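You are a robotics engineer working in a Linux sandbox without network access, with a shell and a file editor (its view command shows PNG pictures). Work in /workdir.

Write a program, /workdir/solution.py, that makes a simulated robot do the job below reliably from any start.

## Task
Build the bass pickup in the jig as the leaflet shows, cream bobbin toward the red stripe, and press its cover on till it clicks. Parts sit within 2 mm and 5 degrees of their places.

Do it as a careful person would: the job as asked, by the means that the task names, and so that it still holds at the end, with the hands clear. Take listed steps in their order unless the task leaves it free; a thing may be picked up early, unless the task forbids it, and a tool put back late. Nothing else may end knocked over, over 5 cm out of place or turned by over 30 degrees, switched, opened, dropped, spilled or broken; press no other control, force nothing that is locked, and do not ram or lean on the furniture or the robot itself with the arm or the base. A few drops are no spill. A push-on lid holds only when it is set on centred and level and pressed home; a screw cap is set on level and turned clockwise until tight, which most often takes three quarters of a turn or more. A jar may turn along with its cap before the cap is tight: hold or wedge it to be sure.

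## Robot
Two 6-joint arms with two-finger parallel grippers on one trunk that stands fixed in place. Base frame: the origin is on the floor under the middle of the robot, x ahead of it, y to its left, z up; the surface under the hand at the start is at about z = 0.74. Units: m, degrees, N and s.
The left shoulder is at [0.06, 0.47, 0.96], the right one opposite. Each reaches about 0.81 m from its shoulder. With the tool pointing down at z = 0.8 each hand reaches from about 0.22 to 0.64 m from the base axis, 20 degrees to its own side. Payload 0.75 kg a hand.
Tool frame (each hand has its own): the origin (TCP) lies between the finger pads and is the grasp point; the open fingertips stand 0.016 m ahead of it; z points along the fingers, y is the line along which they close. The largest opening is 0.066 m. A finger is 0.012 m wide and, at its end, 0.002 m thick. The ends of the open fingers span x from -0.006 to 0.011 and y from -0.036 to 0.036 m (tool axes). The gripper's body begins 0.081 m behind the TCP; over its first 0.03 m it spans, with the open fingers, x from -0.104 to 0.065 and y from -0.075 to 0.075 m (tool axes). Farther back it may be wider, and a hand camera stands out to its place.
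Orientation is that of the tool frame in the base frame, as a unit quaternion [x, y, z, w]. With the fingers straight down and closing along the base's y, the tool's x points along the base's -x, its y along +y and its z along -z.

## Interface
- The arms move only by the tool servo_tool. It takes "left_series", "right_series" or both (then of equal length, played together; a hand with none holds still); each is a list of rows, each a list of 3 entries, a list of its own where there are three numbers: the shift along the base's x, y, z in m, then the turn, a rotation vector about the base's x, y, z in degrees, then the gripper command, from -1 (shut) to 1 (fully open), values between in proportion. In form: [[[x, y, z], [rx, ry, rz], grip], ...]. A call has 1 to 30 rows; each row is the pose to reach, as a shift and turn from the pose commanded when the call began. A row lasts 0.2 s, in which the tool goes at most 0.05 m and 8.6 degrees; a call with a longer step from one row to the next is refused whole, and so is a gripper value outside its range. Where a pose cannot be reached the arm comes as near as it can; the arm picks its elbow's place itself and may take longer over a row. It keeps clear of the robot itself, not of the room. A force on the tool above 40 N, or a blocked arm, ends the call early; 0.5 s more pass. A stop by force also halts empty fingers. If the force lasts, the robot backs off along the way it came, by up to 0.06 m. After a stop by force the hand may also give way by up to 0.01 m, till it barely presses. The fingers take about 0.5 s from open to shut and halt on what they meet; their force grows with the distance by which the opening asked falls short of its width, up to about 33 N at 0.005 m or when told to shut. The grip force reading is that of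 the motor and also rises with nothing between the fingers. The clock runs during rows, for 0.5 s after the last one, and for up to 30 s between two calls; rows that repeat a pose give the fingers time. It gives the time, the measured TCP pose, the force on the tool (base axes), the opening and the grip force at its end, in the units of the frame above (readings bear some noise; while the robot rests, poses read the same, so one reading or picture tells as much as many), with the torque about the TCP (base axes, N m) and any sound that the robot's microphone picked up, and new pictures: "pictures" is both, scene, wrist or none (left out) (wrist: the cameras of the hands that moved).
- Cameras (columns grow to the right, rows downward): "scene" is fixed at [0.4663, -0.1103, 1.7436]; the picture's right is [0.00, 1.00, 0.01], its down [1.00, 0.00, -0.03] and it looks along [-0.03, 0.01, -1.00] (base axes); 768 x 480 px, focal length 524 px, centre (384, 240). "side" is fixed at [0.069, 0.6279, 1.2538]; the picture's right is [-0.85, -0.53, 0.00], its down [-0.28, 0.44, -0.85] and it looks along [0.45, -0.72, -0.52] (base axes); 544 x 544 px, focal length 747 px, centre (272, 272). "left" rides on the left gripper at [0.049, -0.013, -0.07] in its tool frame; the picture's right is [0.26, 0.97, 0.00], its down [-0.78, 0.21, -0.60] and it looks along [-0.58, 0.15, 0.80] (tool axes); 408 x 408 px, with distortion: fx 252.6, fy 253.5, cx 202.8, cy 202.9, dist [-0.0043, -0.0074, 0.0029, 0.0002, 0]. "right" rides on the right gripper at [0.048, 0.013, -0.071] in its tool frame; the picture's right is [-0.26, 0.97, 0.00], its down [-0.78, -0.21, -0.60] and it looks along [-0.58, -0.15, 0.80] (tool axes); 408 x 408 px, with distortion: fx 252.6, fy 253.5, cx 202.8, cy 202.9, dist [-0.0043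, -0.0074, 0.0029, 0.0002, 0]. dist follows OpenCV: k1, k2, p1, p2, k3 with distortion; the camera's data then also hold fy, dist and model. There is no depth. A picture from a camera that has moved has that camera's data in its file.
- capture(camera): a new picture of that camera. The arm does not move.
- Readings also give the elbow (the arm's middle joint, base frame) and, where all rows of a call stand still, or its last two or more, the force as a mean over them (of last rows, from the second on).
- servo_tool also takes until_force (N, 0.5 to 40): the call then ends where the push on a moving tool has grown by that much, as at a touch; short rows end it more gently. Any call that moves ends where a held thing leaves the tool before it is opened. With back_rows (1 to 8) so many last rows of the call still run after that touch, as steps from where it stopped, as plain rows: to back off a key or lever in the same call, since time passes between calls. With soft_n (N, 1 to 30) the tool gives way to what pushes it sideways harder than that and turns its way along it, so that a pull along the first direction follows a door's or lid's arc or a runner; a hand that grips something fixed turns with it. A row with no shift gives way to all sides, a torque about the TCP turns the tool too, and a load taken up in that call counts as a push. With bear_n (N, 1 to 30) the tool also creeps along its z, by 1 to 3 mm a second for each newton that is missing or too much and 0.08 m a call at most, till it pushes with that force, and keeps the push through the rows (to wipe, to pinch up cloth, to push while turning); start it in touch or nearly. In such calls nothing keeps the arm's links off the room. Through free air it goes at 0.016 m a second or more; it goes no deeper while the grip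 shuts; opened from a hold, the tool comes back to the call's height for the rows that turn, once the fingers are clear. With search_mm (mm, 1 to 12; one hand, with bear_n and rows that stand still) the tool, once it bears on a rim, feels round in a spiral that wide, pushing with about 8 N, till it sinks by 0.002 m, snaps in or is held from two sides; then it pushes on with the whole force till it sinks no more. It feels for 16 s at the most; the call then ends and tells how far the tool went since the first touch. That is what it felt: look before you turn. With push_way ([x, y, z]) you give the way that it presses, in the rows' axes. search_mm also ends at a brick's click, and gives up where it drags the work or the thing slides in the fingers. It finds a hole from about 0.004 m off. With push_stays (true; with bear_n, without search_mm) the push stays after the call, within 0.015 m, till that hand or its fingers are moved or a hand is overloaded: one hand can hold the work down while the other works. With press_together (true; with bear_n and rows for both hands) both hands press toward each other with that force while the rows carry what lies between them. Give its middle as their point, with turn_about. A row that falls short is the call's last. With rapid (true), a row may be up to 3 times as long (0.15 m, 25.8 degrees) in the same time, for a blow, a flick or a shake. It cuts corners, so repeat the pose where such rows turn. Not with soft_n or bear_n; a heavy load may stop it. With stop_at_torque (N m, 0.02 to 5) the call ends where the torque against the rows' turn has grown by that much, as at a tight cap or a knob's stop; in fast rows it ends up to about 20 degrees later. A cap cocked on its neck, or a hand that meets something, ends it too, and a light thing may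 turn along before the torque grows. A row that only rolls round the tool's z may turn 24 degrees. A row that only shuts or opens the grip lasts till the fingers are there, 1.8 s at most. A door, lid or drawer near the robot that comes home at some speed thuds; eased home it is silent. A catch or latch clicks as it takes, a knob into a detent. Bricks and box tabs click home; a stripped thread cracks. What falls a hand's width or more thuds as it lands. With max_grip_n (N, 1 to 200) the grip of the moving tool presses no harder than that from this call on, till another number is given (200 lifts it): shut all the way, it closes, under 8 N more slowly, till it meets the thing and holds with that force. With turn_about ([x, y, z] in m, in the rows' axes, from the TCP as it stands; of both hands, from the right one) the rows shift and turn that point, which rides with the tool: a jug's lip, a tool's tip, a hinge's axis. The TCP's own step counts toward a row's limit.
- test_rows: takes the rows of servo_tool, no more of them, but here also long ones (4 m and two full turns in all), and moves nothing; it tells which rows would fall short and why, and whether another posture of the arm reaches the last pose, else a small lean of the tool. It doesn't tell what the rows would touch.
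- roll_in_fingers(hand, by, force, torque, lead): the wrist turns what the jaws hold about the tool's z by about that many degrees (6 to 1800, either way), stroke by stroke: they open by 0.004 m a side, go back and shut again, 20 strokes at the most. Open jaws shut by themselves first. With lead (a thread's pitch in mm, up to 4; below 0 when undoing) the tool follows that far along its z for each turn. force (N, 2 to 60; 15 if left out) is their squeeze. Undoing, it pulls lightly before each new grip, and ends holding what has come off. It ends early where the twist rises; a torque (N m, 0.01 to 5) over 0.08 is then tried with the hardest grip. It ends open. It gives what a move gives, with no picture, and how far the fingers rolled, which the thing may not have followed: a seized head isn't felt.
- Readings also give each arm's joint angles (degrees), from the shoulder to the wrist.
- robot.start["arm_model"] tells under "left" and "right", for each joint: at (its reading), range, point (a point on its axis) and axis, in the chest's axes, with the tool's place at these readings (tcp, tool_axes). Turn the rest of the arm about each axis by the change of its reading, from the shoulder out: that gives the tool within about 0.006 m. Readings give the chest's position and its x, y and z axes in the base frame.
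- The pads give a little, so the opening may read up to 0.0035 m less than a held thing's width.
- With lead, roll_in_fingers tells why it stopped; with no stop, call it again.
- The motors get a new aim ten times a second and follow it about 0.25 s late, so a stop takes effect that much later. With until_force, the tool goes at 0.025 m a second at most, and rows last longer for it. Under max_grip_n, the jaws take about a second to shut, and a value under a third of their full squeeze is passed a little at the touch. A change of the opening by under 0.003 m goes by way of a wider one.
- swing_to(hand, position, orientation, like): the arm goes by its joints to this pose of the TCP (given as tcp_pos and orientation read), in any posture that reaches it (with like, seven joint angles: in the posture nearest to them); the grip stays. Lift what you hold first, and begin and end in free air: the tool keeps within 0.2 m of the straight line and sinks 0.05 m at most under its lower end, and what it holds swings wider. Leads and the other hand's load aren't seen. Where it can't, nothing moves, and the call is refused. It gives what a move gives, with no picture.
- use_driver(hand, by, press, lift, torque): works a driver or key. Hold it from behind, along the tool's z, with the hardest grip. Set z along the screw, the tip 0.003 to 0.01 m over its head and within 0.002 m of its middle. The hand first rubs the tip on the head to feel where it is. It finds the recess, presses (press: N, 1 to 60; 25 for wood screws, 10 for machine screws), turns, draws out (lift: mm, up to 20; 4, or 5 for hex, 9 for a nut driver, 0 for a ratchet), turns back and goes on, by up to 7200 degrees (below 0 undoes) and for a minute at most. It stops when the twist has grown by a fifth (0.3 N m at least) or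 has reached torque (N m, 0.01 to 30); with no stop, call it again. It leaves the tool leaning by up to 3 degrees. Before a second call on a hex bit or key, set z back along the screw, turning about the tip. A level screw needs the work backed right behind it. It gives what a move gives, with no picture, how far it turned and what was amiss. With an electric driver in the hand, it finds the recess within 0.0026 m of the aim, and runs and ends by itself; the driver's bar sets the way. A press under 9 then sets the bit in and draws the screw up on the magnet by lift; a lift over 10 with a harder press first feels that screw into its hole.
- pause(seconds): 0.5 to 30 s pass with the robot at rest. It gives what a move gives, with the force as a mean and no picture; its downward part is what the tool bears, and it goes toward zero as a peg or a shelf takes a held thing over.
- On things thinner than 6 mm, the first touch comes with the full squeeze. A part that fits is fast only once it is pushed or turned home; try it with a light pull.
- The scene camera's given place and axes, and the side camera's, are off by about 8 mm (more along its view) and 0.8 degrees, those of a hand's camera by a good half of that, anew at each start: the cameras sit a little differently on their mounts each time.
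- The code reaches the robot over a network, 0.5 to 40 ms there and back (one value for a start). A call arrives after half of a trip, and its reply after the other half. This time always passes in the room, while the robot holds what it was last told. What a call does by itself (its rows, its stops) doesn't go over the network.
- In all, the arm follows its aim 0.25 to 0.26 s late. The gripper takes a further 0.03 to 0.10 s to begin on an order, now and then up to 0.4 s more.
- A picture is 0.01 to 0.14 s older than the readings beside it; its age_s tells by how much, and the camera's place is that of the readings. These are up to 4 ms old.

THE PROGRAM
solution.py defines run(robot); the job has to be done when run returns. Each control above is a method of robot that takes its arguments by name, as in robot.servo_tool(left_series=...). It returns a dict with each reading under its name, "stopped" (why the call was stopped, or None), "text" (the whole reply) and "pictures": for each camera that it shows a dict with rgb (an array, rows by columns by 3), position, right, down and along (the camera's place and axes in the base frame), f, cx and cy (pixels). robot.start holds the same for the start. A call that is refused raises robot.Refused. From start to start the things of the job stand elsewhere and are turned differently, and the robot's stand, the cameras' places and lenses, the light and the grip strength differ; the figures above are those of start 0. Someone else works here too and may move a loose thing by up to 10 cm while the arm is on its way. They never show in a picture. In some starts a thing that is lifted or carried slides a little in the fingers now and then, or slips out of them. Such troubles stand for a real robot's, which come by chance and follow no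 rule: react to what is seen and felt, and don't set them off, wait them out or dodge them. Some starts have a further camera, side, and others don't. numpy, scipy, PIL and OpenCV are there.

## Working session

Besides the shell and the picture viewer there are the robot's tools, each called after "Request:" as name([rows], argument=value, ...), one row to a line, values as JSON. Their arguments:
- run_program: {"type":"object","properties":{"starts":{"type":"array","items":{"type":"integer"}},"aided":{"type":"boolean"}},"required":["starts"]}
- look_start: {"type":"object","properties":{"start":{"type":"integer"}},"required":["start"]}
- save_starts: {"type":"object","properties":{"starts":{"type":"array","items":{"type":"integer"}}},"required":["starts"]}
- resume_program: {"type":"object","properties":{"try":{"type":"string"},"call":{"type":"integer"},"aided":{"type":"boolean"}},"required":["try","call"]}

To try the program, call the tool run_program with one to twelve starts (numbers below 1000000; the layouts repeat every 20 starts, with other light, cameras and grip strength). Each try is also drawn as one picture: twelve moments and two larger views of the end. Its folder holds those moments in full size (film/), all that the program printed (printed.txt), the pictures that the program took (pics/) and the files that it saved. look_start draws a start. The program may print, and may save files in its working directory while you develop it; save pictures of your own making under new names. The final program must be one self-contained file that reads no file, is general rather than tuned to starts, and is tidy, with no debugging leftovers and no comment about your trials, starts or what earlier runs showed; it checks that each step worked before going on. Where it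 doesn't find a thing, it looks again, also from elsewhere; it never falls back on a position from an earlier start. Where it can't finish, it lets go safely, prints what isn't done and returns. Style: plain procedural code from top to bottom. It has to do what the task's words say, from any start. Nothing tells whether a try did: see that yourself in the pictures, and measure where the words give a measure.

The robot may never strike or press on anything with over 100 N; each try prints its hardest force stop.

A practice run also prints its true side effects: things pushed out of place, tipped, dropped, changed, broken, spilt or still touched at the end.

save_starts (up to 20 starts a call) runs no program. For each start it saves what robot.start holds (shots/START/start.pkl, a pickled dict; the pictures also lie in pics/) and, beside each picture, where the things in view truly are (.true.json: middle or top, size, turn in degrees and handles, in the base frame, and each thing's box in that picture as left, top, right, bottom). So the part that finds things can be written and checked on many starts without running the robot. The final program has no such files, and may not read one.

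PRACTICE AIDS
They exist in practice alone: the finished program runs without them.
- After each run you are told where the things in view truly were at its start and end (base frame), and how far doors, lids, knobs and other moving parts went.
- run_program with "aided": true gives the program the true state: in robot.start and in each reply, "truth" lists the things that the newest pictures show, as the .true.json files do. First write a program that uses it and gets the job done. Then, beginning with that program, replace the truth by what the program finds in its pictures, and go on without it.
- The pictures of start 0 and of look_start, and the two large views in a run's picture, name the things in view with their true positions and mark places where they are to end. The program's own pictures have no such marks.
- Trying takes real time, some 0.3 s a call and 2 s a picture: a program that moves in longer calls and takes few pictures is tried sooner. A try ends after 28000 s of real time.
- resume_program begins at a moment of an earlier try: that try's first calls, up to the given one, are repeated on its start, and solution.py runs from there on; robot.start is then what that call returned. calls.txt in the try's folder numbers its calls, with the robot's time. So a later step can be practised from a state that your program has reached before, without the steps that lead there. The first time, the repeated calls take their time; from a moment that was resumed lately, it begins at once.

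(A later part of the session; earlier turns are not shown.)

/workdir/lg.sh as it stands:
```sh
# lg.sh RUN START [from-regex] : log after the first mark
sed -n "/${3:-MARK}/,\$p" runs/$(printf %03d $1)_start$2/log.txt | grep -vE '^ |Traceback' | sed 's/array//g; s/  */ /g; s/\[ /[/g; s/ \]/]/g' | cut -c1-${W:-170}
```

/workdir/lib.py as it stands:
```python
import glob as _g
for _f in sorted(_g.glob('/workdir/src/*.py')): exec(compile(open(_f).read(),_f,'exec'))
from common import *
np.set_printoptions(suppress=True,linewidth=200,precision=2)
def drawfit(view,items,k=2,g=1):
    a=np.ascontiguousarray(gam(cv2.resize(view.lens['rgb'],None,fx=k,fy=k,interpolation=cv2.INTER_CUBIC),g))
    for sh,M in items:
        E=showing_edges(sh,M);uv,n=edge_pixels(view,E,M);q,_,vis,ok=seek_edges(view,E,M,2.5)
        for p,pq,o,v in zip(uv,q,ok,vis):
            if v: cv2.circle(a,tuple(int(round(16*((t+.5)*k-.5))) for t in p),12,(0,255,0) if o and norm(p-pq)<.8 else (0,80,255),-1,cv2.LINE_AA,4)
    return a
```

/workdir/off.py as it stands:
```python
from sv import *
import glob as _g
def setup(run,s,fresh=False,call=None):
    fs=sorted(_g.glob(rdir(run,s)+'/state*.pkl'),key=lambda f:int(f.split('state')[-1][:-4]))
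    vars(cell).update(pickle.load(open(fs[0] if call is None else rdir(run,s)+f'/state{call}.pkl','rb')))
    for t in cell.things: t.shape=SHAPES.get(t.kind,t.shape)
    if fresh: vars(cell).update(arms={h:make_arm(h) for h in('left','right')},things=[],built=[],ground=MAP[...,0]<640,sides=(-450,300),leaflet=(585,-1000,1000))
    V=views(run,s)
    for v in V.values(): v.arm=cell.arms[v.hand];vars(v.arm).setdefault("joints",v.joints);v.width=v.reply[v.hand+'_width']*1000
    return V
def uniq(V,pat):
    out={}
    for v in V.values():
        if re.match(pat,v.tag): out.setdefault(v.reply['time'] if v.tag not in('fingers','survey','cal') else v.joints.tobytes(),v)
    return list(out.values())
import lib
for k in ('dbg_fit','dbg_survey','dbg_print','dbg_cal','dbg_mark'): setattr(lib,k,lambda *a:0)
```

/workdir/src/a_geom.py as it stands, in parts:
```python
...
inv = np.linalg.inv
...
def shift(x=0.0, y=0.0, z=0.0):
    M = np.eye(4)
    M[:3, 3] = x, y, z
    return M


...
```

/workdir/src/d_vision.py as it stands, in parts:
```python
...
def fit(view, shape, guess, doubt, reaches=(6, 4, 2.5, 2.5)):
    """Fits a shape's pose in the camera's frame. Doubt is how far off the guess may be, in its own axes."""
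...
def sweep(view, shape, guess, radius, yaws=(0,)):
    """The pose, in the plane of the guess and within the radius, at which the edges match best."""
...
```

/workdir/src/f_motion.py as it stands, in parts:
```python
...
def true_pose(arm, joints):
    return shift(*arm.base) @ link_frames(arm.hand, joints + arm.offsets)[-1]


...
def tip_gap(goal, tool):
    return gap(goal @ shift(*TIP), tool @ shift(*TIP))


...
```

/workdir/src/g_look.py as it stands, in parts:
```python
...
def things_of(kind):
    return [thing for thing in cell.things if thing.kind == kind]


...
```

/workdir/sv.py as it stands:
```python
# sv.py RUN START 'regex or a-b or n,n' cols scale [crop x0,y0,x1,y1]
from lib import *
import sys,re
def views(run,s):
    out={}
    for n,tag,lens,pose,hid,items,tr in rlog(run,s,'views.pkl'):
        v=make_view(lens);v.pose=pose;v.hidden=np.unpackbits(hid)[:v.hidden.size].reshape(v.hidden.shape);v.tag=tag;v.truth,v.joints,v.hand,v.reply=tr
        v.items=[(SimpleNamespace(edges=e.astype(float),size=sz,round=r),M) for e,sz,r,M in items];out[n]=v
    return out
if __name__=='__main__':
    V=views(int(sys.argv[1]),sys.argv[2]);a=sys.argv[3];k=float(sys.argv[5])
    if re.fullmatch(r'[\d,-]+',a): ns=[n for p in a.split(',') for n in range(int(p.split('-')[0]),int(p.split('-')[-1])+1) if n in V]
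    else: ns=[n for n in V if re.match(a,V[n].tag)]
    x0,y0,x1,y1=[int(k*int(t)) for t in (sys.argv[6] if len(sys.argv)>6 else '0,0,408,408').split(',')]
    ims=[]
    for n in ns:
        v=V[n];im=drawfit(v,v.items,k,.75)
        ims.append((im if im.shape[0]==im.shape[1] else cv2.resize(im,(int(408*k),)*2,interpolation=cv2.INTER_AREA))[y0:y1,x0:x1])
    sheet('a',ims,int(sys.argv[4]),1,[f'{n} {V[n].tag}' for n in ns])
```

```bash
cd /workdir && W=130 ./lg.sh 23 3 | grep -v ' st ' | grep -v track | cut -d' ' -f1,3-
```

```text
[87 MARK base plate
[87 plan base plate 2.5 right [3. 0. 16. 0. -0. 0.] [478. -86. 758. 0. 0. -90.] True
[91 #87 locate base plate 136/145 [-0.4 0.02 0.44 -0.03 -0.03 0.05]
[101 gripped 48.0 21.2 [0.24 -0.43 2.31 -0.1 -0.07 0.28]
[106 #88 hold base plate 115/127 [-0.1 -0.03 0.11 0.11 -0.13 0.02]
[115 #90 hold base plate 111/127 [-0.14 0.01 0.18 -0.06 0.01 -0.04]
[137 insert 1.3568540684907902 True
[139 #92 hold base plate 105/127 [0.15 -0.05 -0.11 -0.15 0.04 -0.04]
[139 rel [0.85 -1.24 1.96 -0.63 -0.03 0.05]
[145 #95 seated base plate 119/140 [-0.31 0.44 -0.04 -0.3 0.29 0.08]
[145 MARK ferrite bar
[145 plan ferrite bar 1.8 right [7. 0. 16. 0. 12. 0.] [478. -86. 760. -0. 0. -90.] True
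[149 #96 locate ferrite bar 82/96 [-0.35 0.04 0.25 0.01 -0.01 -0.06]
[160 gripped 10.6 20.9 [0.14 0.34 1. 0.11 0.17 0.02]
[165 #97 hold ferrite bar 54/61 [0.01 -0.04 -0.46 -0.54 -1.45 0.11]
[170 #99 hold ferrite bar 30/61 [-0.1 0.08 0.53 0.14 -1.49 0.42]
[192 insert 4.666098104818112 True
[194 #101 hold ferrite bar 25/61 [-0. 0.13 0.66 -0.1 0.29 -0.71]
[194 rel [-0.14 0.07 1.65 -0.08 0.01 -0.47]
[200 #104 seated ferrite bar 28/96 [0.27 -0.01 1.92 -0.09 0.42 -0.11]
[200 MARK spacer
[200 plan spacer 1.7 right [7. 0. 16. 0. 12. 0.] [496. -86. 760. -0. -0. -90.] True
[204 #105 locate spacer 90/90 [-0.81 0.13 0.08 0.03 -0. -0.01]
[212 gripped 2.8 20.7 [0.67 0.23 -1.54 -0.22 0.2 -0.13]
[217 #106 hold spacer 40/40 [-1.52 -0.46 -0.12 -0.43 -5.95 0.73]
[224 #108 hold spacer 40/40 [0.04 -0. -0.06 -0.3 -0.21 0.]
[236 insert 6 True
[238 #110 hold spacer 40/40 [-0.24 0.04 0.02 0.23 -6.31 -0.04]
[238 rel [-0.97 -0.73 -0.81 0.29 -6.73 0.51]
[244 #113 seated spacer 90/90 [-0.35 0.67 -0.13 0.12 0.31 -0.16]
[244 MARK spacer
[244 plan spacer 1.7 right [7. 0. 16. 0. 12. 0.] [460. -87. 760. -0. -0. -90.] True
[248 #114 locate spacer 90/90 [-1.36 0.63 0.07 0.01 -0. -0.03]
[253 gripped 2.8 20.9 [-0.86 1.26 0.29 0.25 0.29 -0.27]
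[258 #115 hold spacer 40/40 [-0.27 -0.24 -0.11 -0.7 -6.97 0.48]
[266 #117 hold spacer 40/40 [0.06 0.01 -0.03 -0.12 0.04 -0.13]
[295 wiggle 0.8 [-0.95 -1.67 -2.43 0.1 0.11 0.32]
[296 wiggle 1.2 [-1.39 -2.49 -1.64 0.01 -0.01 0.75]
[297 wiggle 1.6 [-1.31 -3.31 -0.31 -0.1 -0.14 0.94]
[297 insert 5.11789521598265 True
[299 #119 hold spacer 40/40 [0.46 -0.22 0.06 0.2 -0.68 -0.89]
[299 rel [-2.12 1.19 1.16 0.05 -0.6 -1.76]
[305 #122 seated spacer 88/90 [0.34 -0.77 0.09 -0.27 -0.4 -2.05]
[305 MARK black bobbin
[305 plan black bobbin 6.7 left [7. 0. 24. 0. 12. 0.] [360. 0. 740. 0. 0. 180.] False
[309 #123 locate black bobbin 146/164 [-0.44 -0.34 0.01 0.01 0.02 0.1]
[316 gripped 20.8 20.5 [-0.01 0.71 -0.95 -0. 0.17 0.18]
[330 MARK black bobbin
[330 plan black bobbin 0.9 right [7. 0. 24. 0. 12. 0.] [490. -85. 766. -0. -0. -90.] True
[336 #124 locate black bobbin 147/164 [0.17 -0.18 0.12 -0. 0.05 0.03]
[343 gripped 21.0 21.0 [0.26 0.59 -0.36 -0.04 -0. 0.02]
[349 #125 hold black bobbin 97/146 [-0.52 0.04 0.01 -0.12 0.4 -0.01]
[356 #127 hold black bobbin 82/146 [0.03 0.04 -0.13 0. -0.03 -0.02]
[387 insert 7.7 True
[389 #129 hold black bobbin 78/147 [0.05 -0.05 0.4 -0.07 0.09 -0.41]
[389 rel [-0.8 0.14 1.22 -0.25 0.14 0.43]
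[395 #132 seated black bobbin 78/164 [0.57 -0.12 2.57 -0.13 -0.96 -0.71]
[395 MARK cream bobbin
[395 plan cream bobbin 4.8 left [22. 0. 22. 0. 34. 0.] [467. -86. 766. 0. 0. 91.] True
[400 #133 locate cream bobbin 164/164 [0.63 0.05 0.21 0. -0. -0.02]
[408 gripped 20.8 21.3 [-0.2 -0.46 0.92 -0.15 0.31 -0.04]
[414 #134 hold cream bobbin 112/136 [0.59 -0.12 0.14 0. -0.08 0.2]
[419 #136 hold cream bobbin 119/136 [0.01 -0.05 0.06 -0.18 0. -0.02]
[436 insert 2.0647165856086644 True
[438 #138 hold cream bobbin 124/140 [0.49 0. -0.51 -0.15 -2.47 -0.13]
[438 rel [0.12 0.07 4.99 0.13 -2.21 0.03]
[444 #141 seated cream bobbin 159/164 [-0.26 -0.08 3.85 -0.01 -3.72 -0.27]
[444 MARK silver pole
[444 plan silver pole 0.6 right [0. 6. 27. -8. 8. 90.] [488. -119. 761. 0. -0. -135.] True
[448 #142 locate silver pole 25/30 [-0.01 0.49 -0. -0. 0. 0.]
[459 gripped 8.4 21.2 [0.12 0.01 0.89 0.12 0.02 -0.02]
[464 #143 hold silver pole 15/21 [0.03 -0.26 -0. -0. -0. 0.]
[470 #145 hold silver pole 16/21 [0.1 -0.08 -0. -0. -0. 0.]
[480 insert 10.096872169148277 True
[482 #147 hold silver pole 17/20 [-0.1 0.01 -0. -0. -0. -0.]
[482 rel [0.6 -0.47 7.75 -0.34 0.03 -0.11]
[488 #150 seated silver pole 29/48 [-0.32 -0.23 -0. -0. -0. 0.]
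[488 MARK silver pole
[488 plan silver pole 0.5 right [-6. 0. 27. -16. 0. 179.] [488. -102. 760. -0. -0. 135.] True
[493 #151 locate silver pole 24/30 [0.26 -0.58 -0.01 -0. -0. -0.]
[498 gripped 8.4 21.3 [-0.62 0.59 0.93 0.19 -0.13 0.41]
[504 #152 hold silver pole 16/19 [0.93 -0.05 0. -0. -0. -0.]
[515 #154 hold silver pole 17/20 [0.03 0.18 0. 0. -0. -0.]
[524 insert 10.057878461419246 True
[526 #156 hold silver pole 17/19 [0.01 -0.04 -0. -0. -0. -0.]
[526 rel [0.46 0.74 7.79 0.5 -0.06 -0.1]
[532 #159 seated silver pole 33/48 [-0.23 -0.27 -0. 0. -0. 0.]
[532 MARK end
```

```bash
cd /workdir && rm -f v/a.png; python sv.py 23 3 99,104,117,118,119,122,127,132 4 1.6 60,0,310,300; sed -n '/^\[266 /,/^\[295 /p' runs/023_start3/log.txt | sed 's/  */ /g' | cut -c1-110 | grep -E 'track| st ' | tail -22
```

```text
[273 t373] st [ 0.4 0.16 -0.4 0.47 0.01 -0.05] z29.1 lead [-1.15 -0.36] Fz 0.0
[274 t373] st [ 0.36 0.12 -0.39 0.48 -0.01 -0.06] z29.1 lead [-1.15 -0.36] Fz 1.2
[275 t374] st [ 0.26 -0. -0.38 0.46 0.05 -0.06] z29.1 lead [-1.15 -0.34] Fz -0.9
[276 t375] st [ 0.26 -0.09 -0.39 0.45 0.06 -0.06] z29.1 lead [-1.15 -0.35] Fz 0.6
[277 t376] st [ 0.26 -0.09 -0.39 0.45 0.06 -0.06] z29.1 lead [-1.15 -0.35] Fz 0.2
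[278 t376] st [ 0.26 -0.16 -0.39 0.49 0.11 -0.12] z29.1 lead [-1.15 -0.35] Fz -0.2
[279 t377] st [ 0.23 -0.93 -0.54 0.22 0.09 -0.16] z29.3 lead [-1.15 -0.34] Fz 0.3
[280 t378] st [ 0.17 -0.95 -0.56 0.2 0.08 -0.12] z29.3 lead [-1.15 -0.34] Fz 0.2
[281 t378] st [ 0.23 -0.7 -0.55 0.28 0.07 -0.2 ] z29.3 lead [-1.15 -0.34] Fz 0.2
[282 t379] st [ 0.34 -0.44 -0.53 0.37 0.06 -0.27] z29.3 lead [-1.15 -0.34] Fz 0.3
[283 t380] st [-0.31 -0.45 -0.56 0.37 0.04 0.28] z29.3 lead [-1.15 -0.33] Fz 1.0
[284 t381] st [-0.03 -0.32 -0.42 0.45 0.08 0.12] z29.1 lead [-1.15 -0.32] Fz 0.4
[285 t381] st [-0.03 -0.21 -0.41 0.51 0.12 0.05] z29.1 lead [-1.15 -0.33] Fz 0.8
[286 t382] st [-0.31 -0.56 0.12 0.1 0.18 -0.08] z27.5 lead [-0.35 0.54] Fz 1.8
[287 t383] st [-0.49 -0.41 -1.2 0.09 0.25 -0.05] z27.2 lead [-0.34 -0.36] Fz 2.2
[288 t384] st [ 0.04 -0.23 -0.03 0.16 0.13 -0.02] z25.7 lead [-0.09 -0.38] Fz 3.6
[289 t384] st [ 0.04 -0.37 -1. 0.18 0.09 -0.03] z25.2 lead [-0.08 -0.4 ] Fz 4.9
[290 t385] st [ 0.18 -0.61 -0.54 0.2 0.07 -0.04] z24.3 lead [-0.07 -0.37] Fz 4.7
[291 t386] st [-0.04 -0.59 -1.29 0.19 0.13 -0.02] z24.1 lead [-0.06 -0.36] Fz 4.7
[292 t386] st [-0.24 -0.69 -1.4 0.16 0.19 0. ] z24.0 lead [ 0.19 -0.36] Fz 8.2
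[293 t387] st [-0.21 -0.72 -1.55 0.11 0.13 -0.02] z24.0 lead [ 0.44 -0.37] Fz 9.9
[294 t388] st [-0.21 -0.71 -1.41 0.11 0.12 -0.02] z23.9 lead [ 0.6 -0.36] Fz 10.9
```

View /workdir/v/a.png

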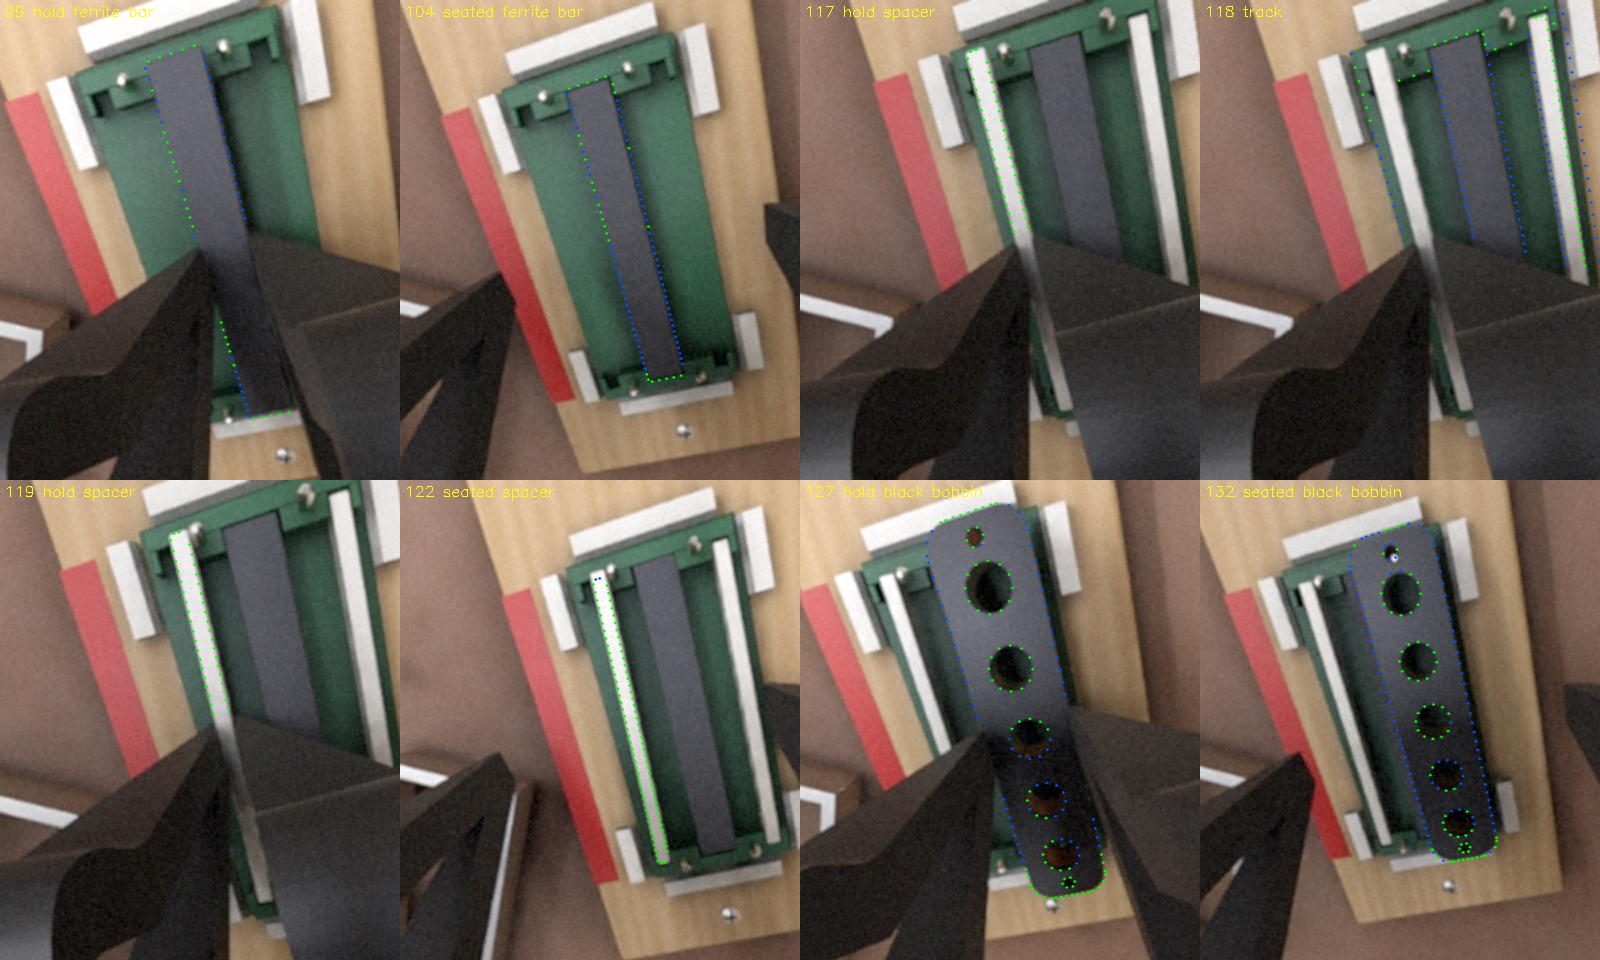

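```bash
cd /workdir && cat > t42.py <<'E'
from refit import *
for s in (3,11):
    V=setup(23,s);jig=things_of('jig')[0]
    for n,v in V.items():
        if v.tag=='track':
            G=inv(v.pose)@jig.pose
            m=max((fit(v,jig.shape,sweep(v,jig.shape,G@shift(z=z),5),(4,4,4,1,1,1),(5,4,3,2,2)) for z in(0,-2,-4)),key=lambda m:m.found)
            T=inv(v.pose)@true_pose(v.arm,v.joints)
            true=jig.pose@inv(m.pose)@T
            print(s,n,V[n-1].tag[:14].ljust(14),v.hand[0],m.found,m.seen,tip_gap(true,v.pose@T),v.reply[v.hand+'_wrist_force'],v.reply[v.hand+'_moment'])
E
python t42.py | sed 's/  */ /g'
```

```text
3 89 hold base plat r 27 29 [-0.33 -1.11 -0.53 0.19 0.01 -0.05] [2.1, 1.8, 1.8] [-0.1, 0.13, -0.04]
3 91 hold base plat r 88 88 [-0.26 -0.19 0.05 0.06 -0.12 -0.02] [-1.5, -1.8, -2.2] [0.1, -0.07, 0.01]
3 93 hold base plat r 82 96 [-0.31 -0.05 -0.12 0.04 -0.14 0.05] [-6.7, -7.4, 1.4] [0.05, 0.0, 0.0]
3 94 track r 107 122 [-0.51 -0.25 -0. -0.06 -0.29 0.04] [3.7, 2.9, -3.1] [-0.01, -0.02, 0.02]
3 98 hold ferrite b r 70 93 [-0.41 -0.27 -0.37 0.03 -0.14 -0.09] [2.4, 1.7, 1.4] [-0.12, 0.07, -0.01]
3 100 hold ferrite b r 77 103 [-0.34 -0.28 -0.13 -0.01 -0.14 -0.09] [-4.6, -4.7, 1.4] [0.11, -0.13, -0.02]
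3 102 hold ferrite b r 76 97 [-0.5 -0.19 -0.22 0.03 -0.2 -0.11] [-2.6, -3.9, 5.0] [-0.17, 0.02, 0.05]
3 103 track r 157 210 [-0.49 -0.07 -0.27 0.07 -0.26 -0.01] [0.2, 0.6, -2.8] [0.04, -0.11, -0.03]
3 107 hold spacer r 87 106 [-0.73 -0.27 -0.21 0.24 -0.4 -0.11] [1.3, 1.3, 1.5] [-0.13, 0.09, 0.06]
3 109 hold spacer r 83 103 [-0.53 0.09 -0.11 0.28 -0.4 -0.15] [0.8, 0.2, 2.0] [-0.09, 0.08, 0.05]
3 111 hold spacer r 74 94 [-0.59 0.1 -0.05 0.02 -0.32 -0.1 ] [-3.3, -1.8, 7.0] [-0.07, 0.02, 0.05]
3 112 track r 168 208 [-0.42 -0.01 -0. 0.08 -0.25 -0.02] [-1.7, -1.8, -2.4] [0.04, -0.11, -0.01]
3 116 hold spacer r 52 60 [-0.18 -0.4 -0.4 0.15 -0.07 0.02] [1.0, 1.7, 2.7] [-0.11, 0.12, 0.05]
3 118 hold spacer r 51 73 [-0.43 0.69 -0.53 0.11 -0.32 0.04] [2.1, 0.3, -3.5] [0.09, -0.09, -0.06]
3 120 hold spacer r 55 72 [-0.43 0.67 -0.63 0.21 -0.56 0.1 ] [-3.4, -1.6, 11.1] [0.13, 0.09, -0.04]
3 121 track r 143 196 [-0.41 -0.05 -0.21 0.01 -0.13 -0.01] [1.2, 1.6, -2.9] [0.05, -0.09, -0.05]
3 126 hold black bob r 74 88 [-0.26 -0.2 -0.56 -0.2 0.01 -0.01] [0.9, 0.9, 2.0] [-0.14, 0.09, 0.03]
3 128 hold black bob r 96 106 [-0.54 -0.01 -0.06 -0.14 -0.21 -0.04] [-3.4, -2.7, 0.5] [0.09, -0.08, -0.01]
3 130 hold black bob r 87 103 [-0.63 0.02 -0.15 -0.12 -0.16 0.05] [-3.2, -2.4, 10.4] [-0.07, 0.13, -0.07]
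3 131 track r 159 190 [-0.54 0.06 -0.22 -0.02 -0.21 0.02] [2.7, 2.0, -2.9] [0.03, 0.02, -0.01]
3 135 hold cream bob l 74 90 [-0.16 -0.3 -0.02 0.14 -0.14 0.13] [-3.6, 4.0, 0.7] [0.12, 0.06, -0.09]
3 137 hold cream bob l 73 90 [-0.1 -0.4 -0.08 0.17 -0.16 0.08] [-4.4, 3.1, -1.7] [0.02, 0.05, 0.01]
3 139 hold cream bob l 73 88 [-0.24 -0.33 0.07 0.13 -0.13 0.12] [-9.2, 8.7, 6.8] [-0.07, -0.15, 0.03]
3 140 track l 144 184 [-0.11 -0.19 -0.17 0.14 -0.22 0.12] [9.7, -9.5, -1.3] [0.07, 0.17, -0.06]
3 144 hold silver po r 78 100 [-0.35 -0.1 -0.4 -0.06 -0.46 0.02] [9.7, 6.0, -1.4] [-0.1, 0.07, 0.1]
3 146 hold silver po r 75 94 [ 0.09 0.09 -0.25 -0.07 -0.28 0.03] [6.6, 4.6, -1.4] [-0.09, 0.07, 0.05]
3 148 hold silver po r 69 85 [-0.16 -0.07 -0.36 -0.08 -0.13 -0.08] [-2.9, -2.9, 4.4] [-0.1, 0.08, 0.02]
3 149 track r 109 141 [-0.41 -0.17 -0.38 -0.04 -0.46 -0. ] [2.8, 1.9, -2.9] [-0.01, -0.03, 0.02]
3 153 hold silver po r 89 115 [-0.58 -0.35 -0.2 0.03 -0.82 0.06] [1.0, 0.9, 1.3] [-0.09, 0.1, 0.04]
3 155 hold silver po r 81 108 [-0.17 0.04 -0.2 -0.09 -0.45 -0.03] [-3.8, -2.7, -0.8] [0.04, -0.13, -0.01]
3 157 hold silver po r 80 103 [-0.3 -0.17 -0.11 0. -0.41 0.01] [-3.0, -2.1, 4.0] [-0.03, 0.14, 0.04]
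3 158 track r 120 161 [-0.69 -0.17 -0.27 0.14 -0.66 0.04] [2.4, 1.1, -2.4] [0.04, -0.02, 0.01]
11 85 hold base plat r 12 12 [-0.38 -0.24 0.16 -0.01 -0.01 -0.03] [-2.4, -2.5, 1.2] [-0.02, 0.01, -0.01]
11 87 hold base plat r 52 52 [-0.4 -0.47 0.18 0.11 0.18 -0.02] [-4.4, -4.0, -1.0] [0.15, -0.11, -0.01]
11 89 hold base plat r 58 58 [-0.34 -0.25 0.39 0.1 0.13 0.03] [-5.9, -4.7, 1.0] [-0.07, 0.03, 0.02]
11 90 track r 101 109 [-0.63 -0.38 0.19 -0.02 0.11 0.09] [-1.2, -0.5, -2.9] [0.07, -0.13, 0.01]
11 94 hold ferrite b r 74 100 [-0.62 0.12 0.31 -0.06 -0.06 0.07] [0.3, 0.7, 1.6] [-0.13, 0.14, 0.01]
11 96 hold ferrite b r 70 97 [-0.45 -0.21 0.24 -0.03 0.05 -0.03] [5.8, 5.1, -2.7] [-0.05, 0.0, 0.0]
11 98 hold ferrite b r 65 89 [-0.67 0.02 0.63 0.02 0.03 -0.01] [2.9, 3.0, 11.1] [-0.08, 0.03, 0.11]
11 99 track r 162 208 [-0.04 -0.14 0.06 -0. -0.07 0.02] [4.4, 4.4, -2.0] [0.02, 0.05, -0.04]
11 103 hold spacer r 89 109 [-1.02 -0.5 0.16 0.45 -0.45 -0.23] [1.1, 0.9, 2.2] [-0.11, 0.07, 0.03]
11 105 hold spacer r 96 104 [-0.79 0.23 0.19 0.23 -0.19 -0.14] [-6.5, -5.5, 3.2] [-0.04, -0.12, -0.07]
11 107 hold spacer r 89 108 [-0.95 0.56 0.11 0.05 -0.03 -0.04] [-5.4, 1.1, 9.6] [0.14, -0.1, -0.03]
11 108 track r 155 203 [-0.74 0.45 0.01 -0.05 0.16 0.09] [4.1, 2.7, -1.5] [-0.04, -0.01, 0.0]
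11 112 hold spacer r 70 87 [-0.47 -0.24 -0.04 0.23 -0.05 -0.07] [0.6, 0.2, 1.9] [-0.09, 0.1, 0.04]
11 114 hold spacer r 66 91 [-0.36 0.65 -0.33 0.17 -0.45 0.1 ] [-4.7, -2.7, 1.5] [0.05, -0.18, -0.03]
11 116 hold spacer r 59 78 [-0.53 0.86 -0.33 0.14 -0.32 0.08] [-3.4, -2.4, 4.2] [-0.08, 0.06, 0.03]
11 117 track r 144 195 [ 0.01 0.19 0.12 -0.02 0.05 0.05] [4.5, 3.7, -3.6] [-0.08, 0.1, 0.1]
11 121 hold black bob r 87 96 [-0.29 0.01 -0.15 -0.16 0.1 0.04] [1.1, 0.6, 1.3] [-0.13, 0.1, 0.02]
11 123 hold black bob r 96 108 [-0.49 -0.02 -0.09 -0.16 0.01 0.02] [-8.7, -7.4, -0.5] [0.09, -0.11, -0.04]
11 125 hold black bob r 100 108 [-0.69 0.01 0.18 -0.08 0.05 -0.02] [2.1, 1.9, 14.8] [-0.09, 0.07, -0.01]
11 126 track r 172 190 [-0.33 -0.05 0.19 0.05 -0.11 -0.02] [1.9, 2.7, -1.9] [0.02, -0.14, -0.02]
11 130 hold cream bob l 70 86 [-0.07 0.54 0.03 0.03 0.2 0.03] [-6.1, 7.1, 1.2] [0.1, 0.1, -0.06]
11 132 hold cream bob l 93 109 [ 0.17 0.12 0.3 -0.04 0.33 0.07] [6.3, -6.1, 11.1] [-0.07, 0.01, -0.09]
11 134 hold cream bob l 75 97 [0.01 0.15 0.19 0.05 0.32 0.08] [3.9, -7.1, 11.7] [0.05, 0.01, -0.21]
11 135 track l 93 115 [ 0.47 1.06 0.37 -0.07 0.3 0.1 ] [2.6, -3.4, -3.3] [0.02, 0.0, -0.02]
11 139 hold silver po r 101 128 [-0.39 0.27 0.21 -0.15 0.04 0.05] [-6.2, -5.2, 0.9] [-0.01, -0.05, 0.05]
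11 141 hold silver po r 87 113 [-0.68 -0.26 -0.09 0.09 0.05 -0.1 ] [-6.5, -6.1, -0.1] [-0.03, 0.0, -0.01]
11 143 hold silver po r 66 95 [-0.71 -0.91 -0.7 0.42 0.83 -0.18] [-5.1, -7.2, 11.9] [0.06, -0.2, -0.02]
11 144 track r 152 200 [-0.26 0.18 0.09 -0.15 -0. 0.05] [0.9, -0.6, -3.0] [0.11, -0.1, 0.03]
11 148 hold silver po l 84 98 [ 0.06 0.11 0.34 -0.12 0.12 0.12] [-6.1, 6.6, 0.4] [0.1, 0.01, -0.03]
11 150 hold silver po l 83 103 [-0.25 0.05 0.17 -0.12 0.14 0.19] [0.4, -0.8, 2.5] [0.1, 0.09, -0.04]
11 152 hold silver po l 75 100 [-0.51 -0.1 0.45 -0.16 0.08 0.27] [-3.8, 5.7, 11.2] [-0.08, -0.14, 0.0]
11 153 track l 154 206 [ 0.37 0.29 0.75 -0.06 0.19 0.01] [7.6, -8.5, -2.4] [0.13, 0.07, -0.04]
```

```bash
cd /workdir && wc -l src/*.py && cat build.py ed.py lg.sh && cat src/a_geom.py src/b_arm.py
```

```text
   71 src/a_geom.py
   40 src/b_arm.py
  140 src/c_shapes.py
  132 src/d_vision.py
  136 src/e_survey.py
  211 src/f_motion.py
  183 src/g_look.py
  113 src/h_plan.py
  166 src/i_handle.py
   24 src/j_main.py
 1216 total
import glob,sys,base64,zlib,re
from common import rdir
# build.py final | build.py STEPS [run start call]
src=''.join(open(f).read() for f in sorted(glob.glob('/workdir/src/*.py')))
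if sys.argv[1]=='final':
    src=''.join(l for l in src.splitlines(True) if not l.rstrip().endswith('#DBG')).rstrip()+'\n';assert 'dbg' not in src.lower()
else:
    st,call='',0
    if len(sys.argv)>2:
        call=int(sys.argv[4]);st=base64.b64encode(zlib.compress(open(rdir(int(sys.argv[2]),sys.argv[3])+f'/state{call}.pkl','rb').read())).decode()
    src+=open('/workdir/dbg.py').read()+f'DBG_STEPS={sys.argv[1]}\nDBG_CALL={call}\nDBG_STATE="{st}"\n'
import os
if os.environ.get('X'): src+=open(os.environ['X']).read()
compile(src,'solution.py','exec');open('/workdir/solution.py','w').write(src)
import re
def sub(p,*pairs):
    p='/workdir/src/'+p+'.py' if '.' not in p else p
    s=open(p).read()
    for a,b in zip(pairs[::2],pairs[1::2]):
        assert s.count(a)==1,(p,a,s.count(a));s=s.replace(a,b)
    open(p,'w').write(s)
def fn(p,text):
    """replace top-level functions by name (each def in text), else append"""
    p='/workdir/src/'+p+'.py' if '.' not in p else p
    s=open(p).read();last=None
    for part in re.split(r'\n\n\n(?=def )',text.strip('\n')):
        name=re.match(r'def (\w+)',part).group(1);m=re.search(r'^def '+name+r'\(.*?(?=\n\n\n|\n?\Z)',s,re.S|re.M)
        if m: s=s[:m.start()]+part+s[m.end():];last=m.start()+len(part)
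        elif last: s=s[:last]+'\n\n\n'+part+s[last:];last+=3+len(part)
        else: s=s.rstrip('\n')+'\n\n\n'+part+'\n\n\n'
    open(p,'w').write(s)
def rm(p,*names):
    p='/workdir/src/'+p+'.py';s=open(p).read()
    for name in names:
        s,n=re.subn(r'^def '+name+r'\(.*?(\n\n\n|\Z)','',s,1,re.S|re.M);assert n,name
    open(p,'w').write(s)
# lg.sh RUN START [from-regex] : log after the first mark
sed -n "/${3:-MARK}/,\$p" runs/$(printf %03d $1)_start$2/log.txt | grep -vE '^ |Traceback' | sed 's/array//g; s/  */ /g; s/\[ /[/g; s/ \]/]/g' | cut -c1-${W:-170}
"""Builds the bass pickup in its jig and presses the cover on.

The scene camera tells roughly where things lie. The hand cameras measure them closely, by fitting
edge models, and also calibrate the arms. Lengths are in mm and angles in degrees, except at the
robot's interface. A pose is a 4 x 4 matrix; a thing's origin is the middle of its underside.
"""
from types import SimpleNamespace

import cv2
import numpy as np
from scipy.optimize import least_squares
from scipy.spatial.transform import Rotation

inv = np.linalg.inv
norm = np.linalg.norm


# ---------------------------------------------------------------- poses

def shift(x=0.0, y=0.0, z=0.0):
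    M = np.eye(4)
    M[:3, 3] = x, y, z
    return M


def spin(axis, angle):
    """Turn about the x (0), y (1) or z (2) axis."""
    M = np.eye(4)
    a, b = (axis + 1) % 3, (axis + 2) % 3
    M[a, a] = M[b, b] = np.cos(np.radians(angle))
    M[b, a] = np.sin(np.radians(angle))
    M[a, b] = -M[b, a]
    return M


def flat(x, y, z, yaw=0.0):
    return shift(x, y, z) @ spin(2, yaw)


def yaw_of(M):
    return np.degrees(np.arctan2(M[1, 0], M[0, 0]))


def tilt_of(M):
    return np.degrees(np.arccos(np.clip(M[2, 2], -1, 1)))


def from_six(six):
    M = shift(*six[:3])
    M[:3, :3] = cv2.Rodrigues(np.radians(np.asarray(six[3:6], float)))[0]
    return M


def to_six(M):
    return np.r_[M[:3, 3], Rotation.from_matrix(M[:3, :3]).as_rotvec(degrees=True)]


def gap(goal, now):
    """Shift and turn, in base axes, that lead from one pose to another."""
    return np.r_[goal[:3, 3] - now[:3, 3], to_six(goal @ inv(now))[3:]]


def moved(M, six):
    """The pose shifted, and turned about its own origin, in base axes."""
    return shift(*M[:3, 3]) @ from_six(six) @ shift(*-M[:3, 3]) @ M


def apply(M, points):
    return np.asarray(points) @ M[:3, :3].T + M[:3, 3]


# ---------------------------------------------------------------- the arms' geometry

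SIDE = {"right": 1, "left": -1}
UPPER_ARM, ELBOW_BEND, FOREARM, HAND = 305.85, 11.227, 300.0, 199.7
JOINT_AXES = (2, 1, 1, 2, 1, 2)
LINKS = (shift(), shift(59.55, 0, 300), shift(z=FOREARM), shift(), shift(), shift(z=HAND))
JOINT_LOW = np.array([-170, -100, 27, -170, 12, -171])
JOINT_HIGH = np.array([170, 67, 170, 170, 122, 171])


def shoulder(hand):
    return np.array([60.0, -470.0 * SIDE[hand], 960.0])


def mirrored(hand, joints):
    return np.multiply(joints, (SIDE[hand], 1, 1, SIDE[hand], 1, SIDE[hand]))


def link_frames(hand, joints):
    """The frame after each joint and, last, the tool's. Joints turn the same way in both arms."""
    frames, M = [], shift(*shoulder(hand))
    for axis, angle, link in zip(JOINT_AXES, joints, LINKS):
        frames.append(M @ spin(axis, angle))
        M = frames[-1] @ link
    return frames + [M]


def joints_for(hand, tool):
    """Joint angles for a tool pose; beyond reach the elbow comes out straight."""
    wrist = tool[:3, 3] - HAND * tool[:3, 2] - shoulder(hand)
    span = min(norm(wrist), UPPER_ARM + FOREARM - 1e-6)
    heading = np.degrees(np.arctan2(wrist[1], wrist[0]))
    bend = np.degrees(np.arccos((span ** 2 - UPPER_ARM ** 2 - FOREARM ** 2) / (2 * UPPER_ARM * FOREARM)))
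    lean = np.degrees(np.arccos(wrist[2] / norm(wrist))
                      - np.arccos((span ** 2 + UPPER_ARM ** 2 - FOREARM ** 2) / (2 * UPPER_ARM * span)))
    M = spin(1, -lean - bend) @ spin(2, -heading) @ tool
    rolls = np.degrees([np.arctan2(M[1, 2], M[0, 2]), np.arctan2(M[2, 1], -M[2, 0])])
    return np.array([heading, lean - ELBOW_BEND, bend + ELBOW_BEND, rolls[0], tilt_of(M), rolls[1]])
```

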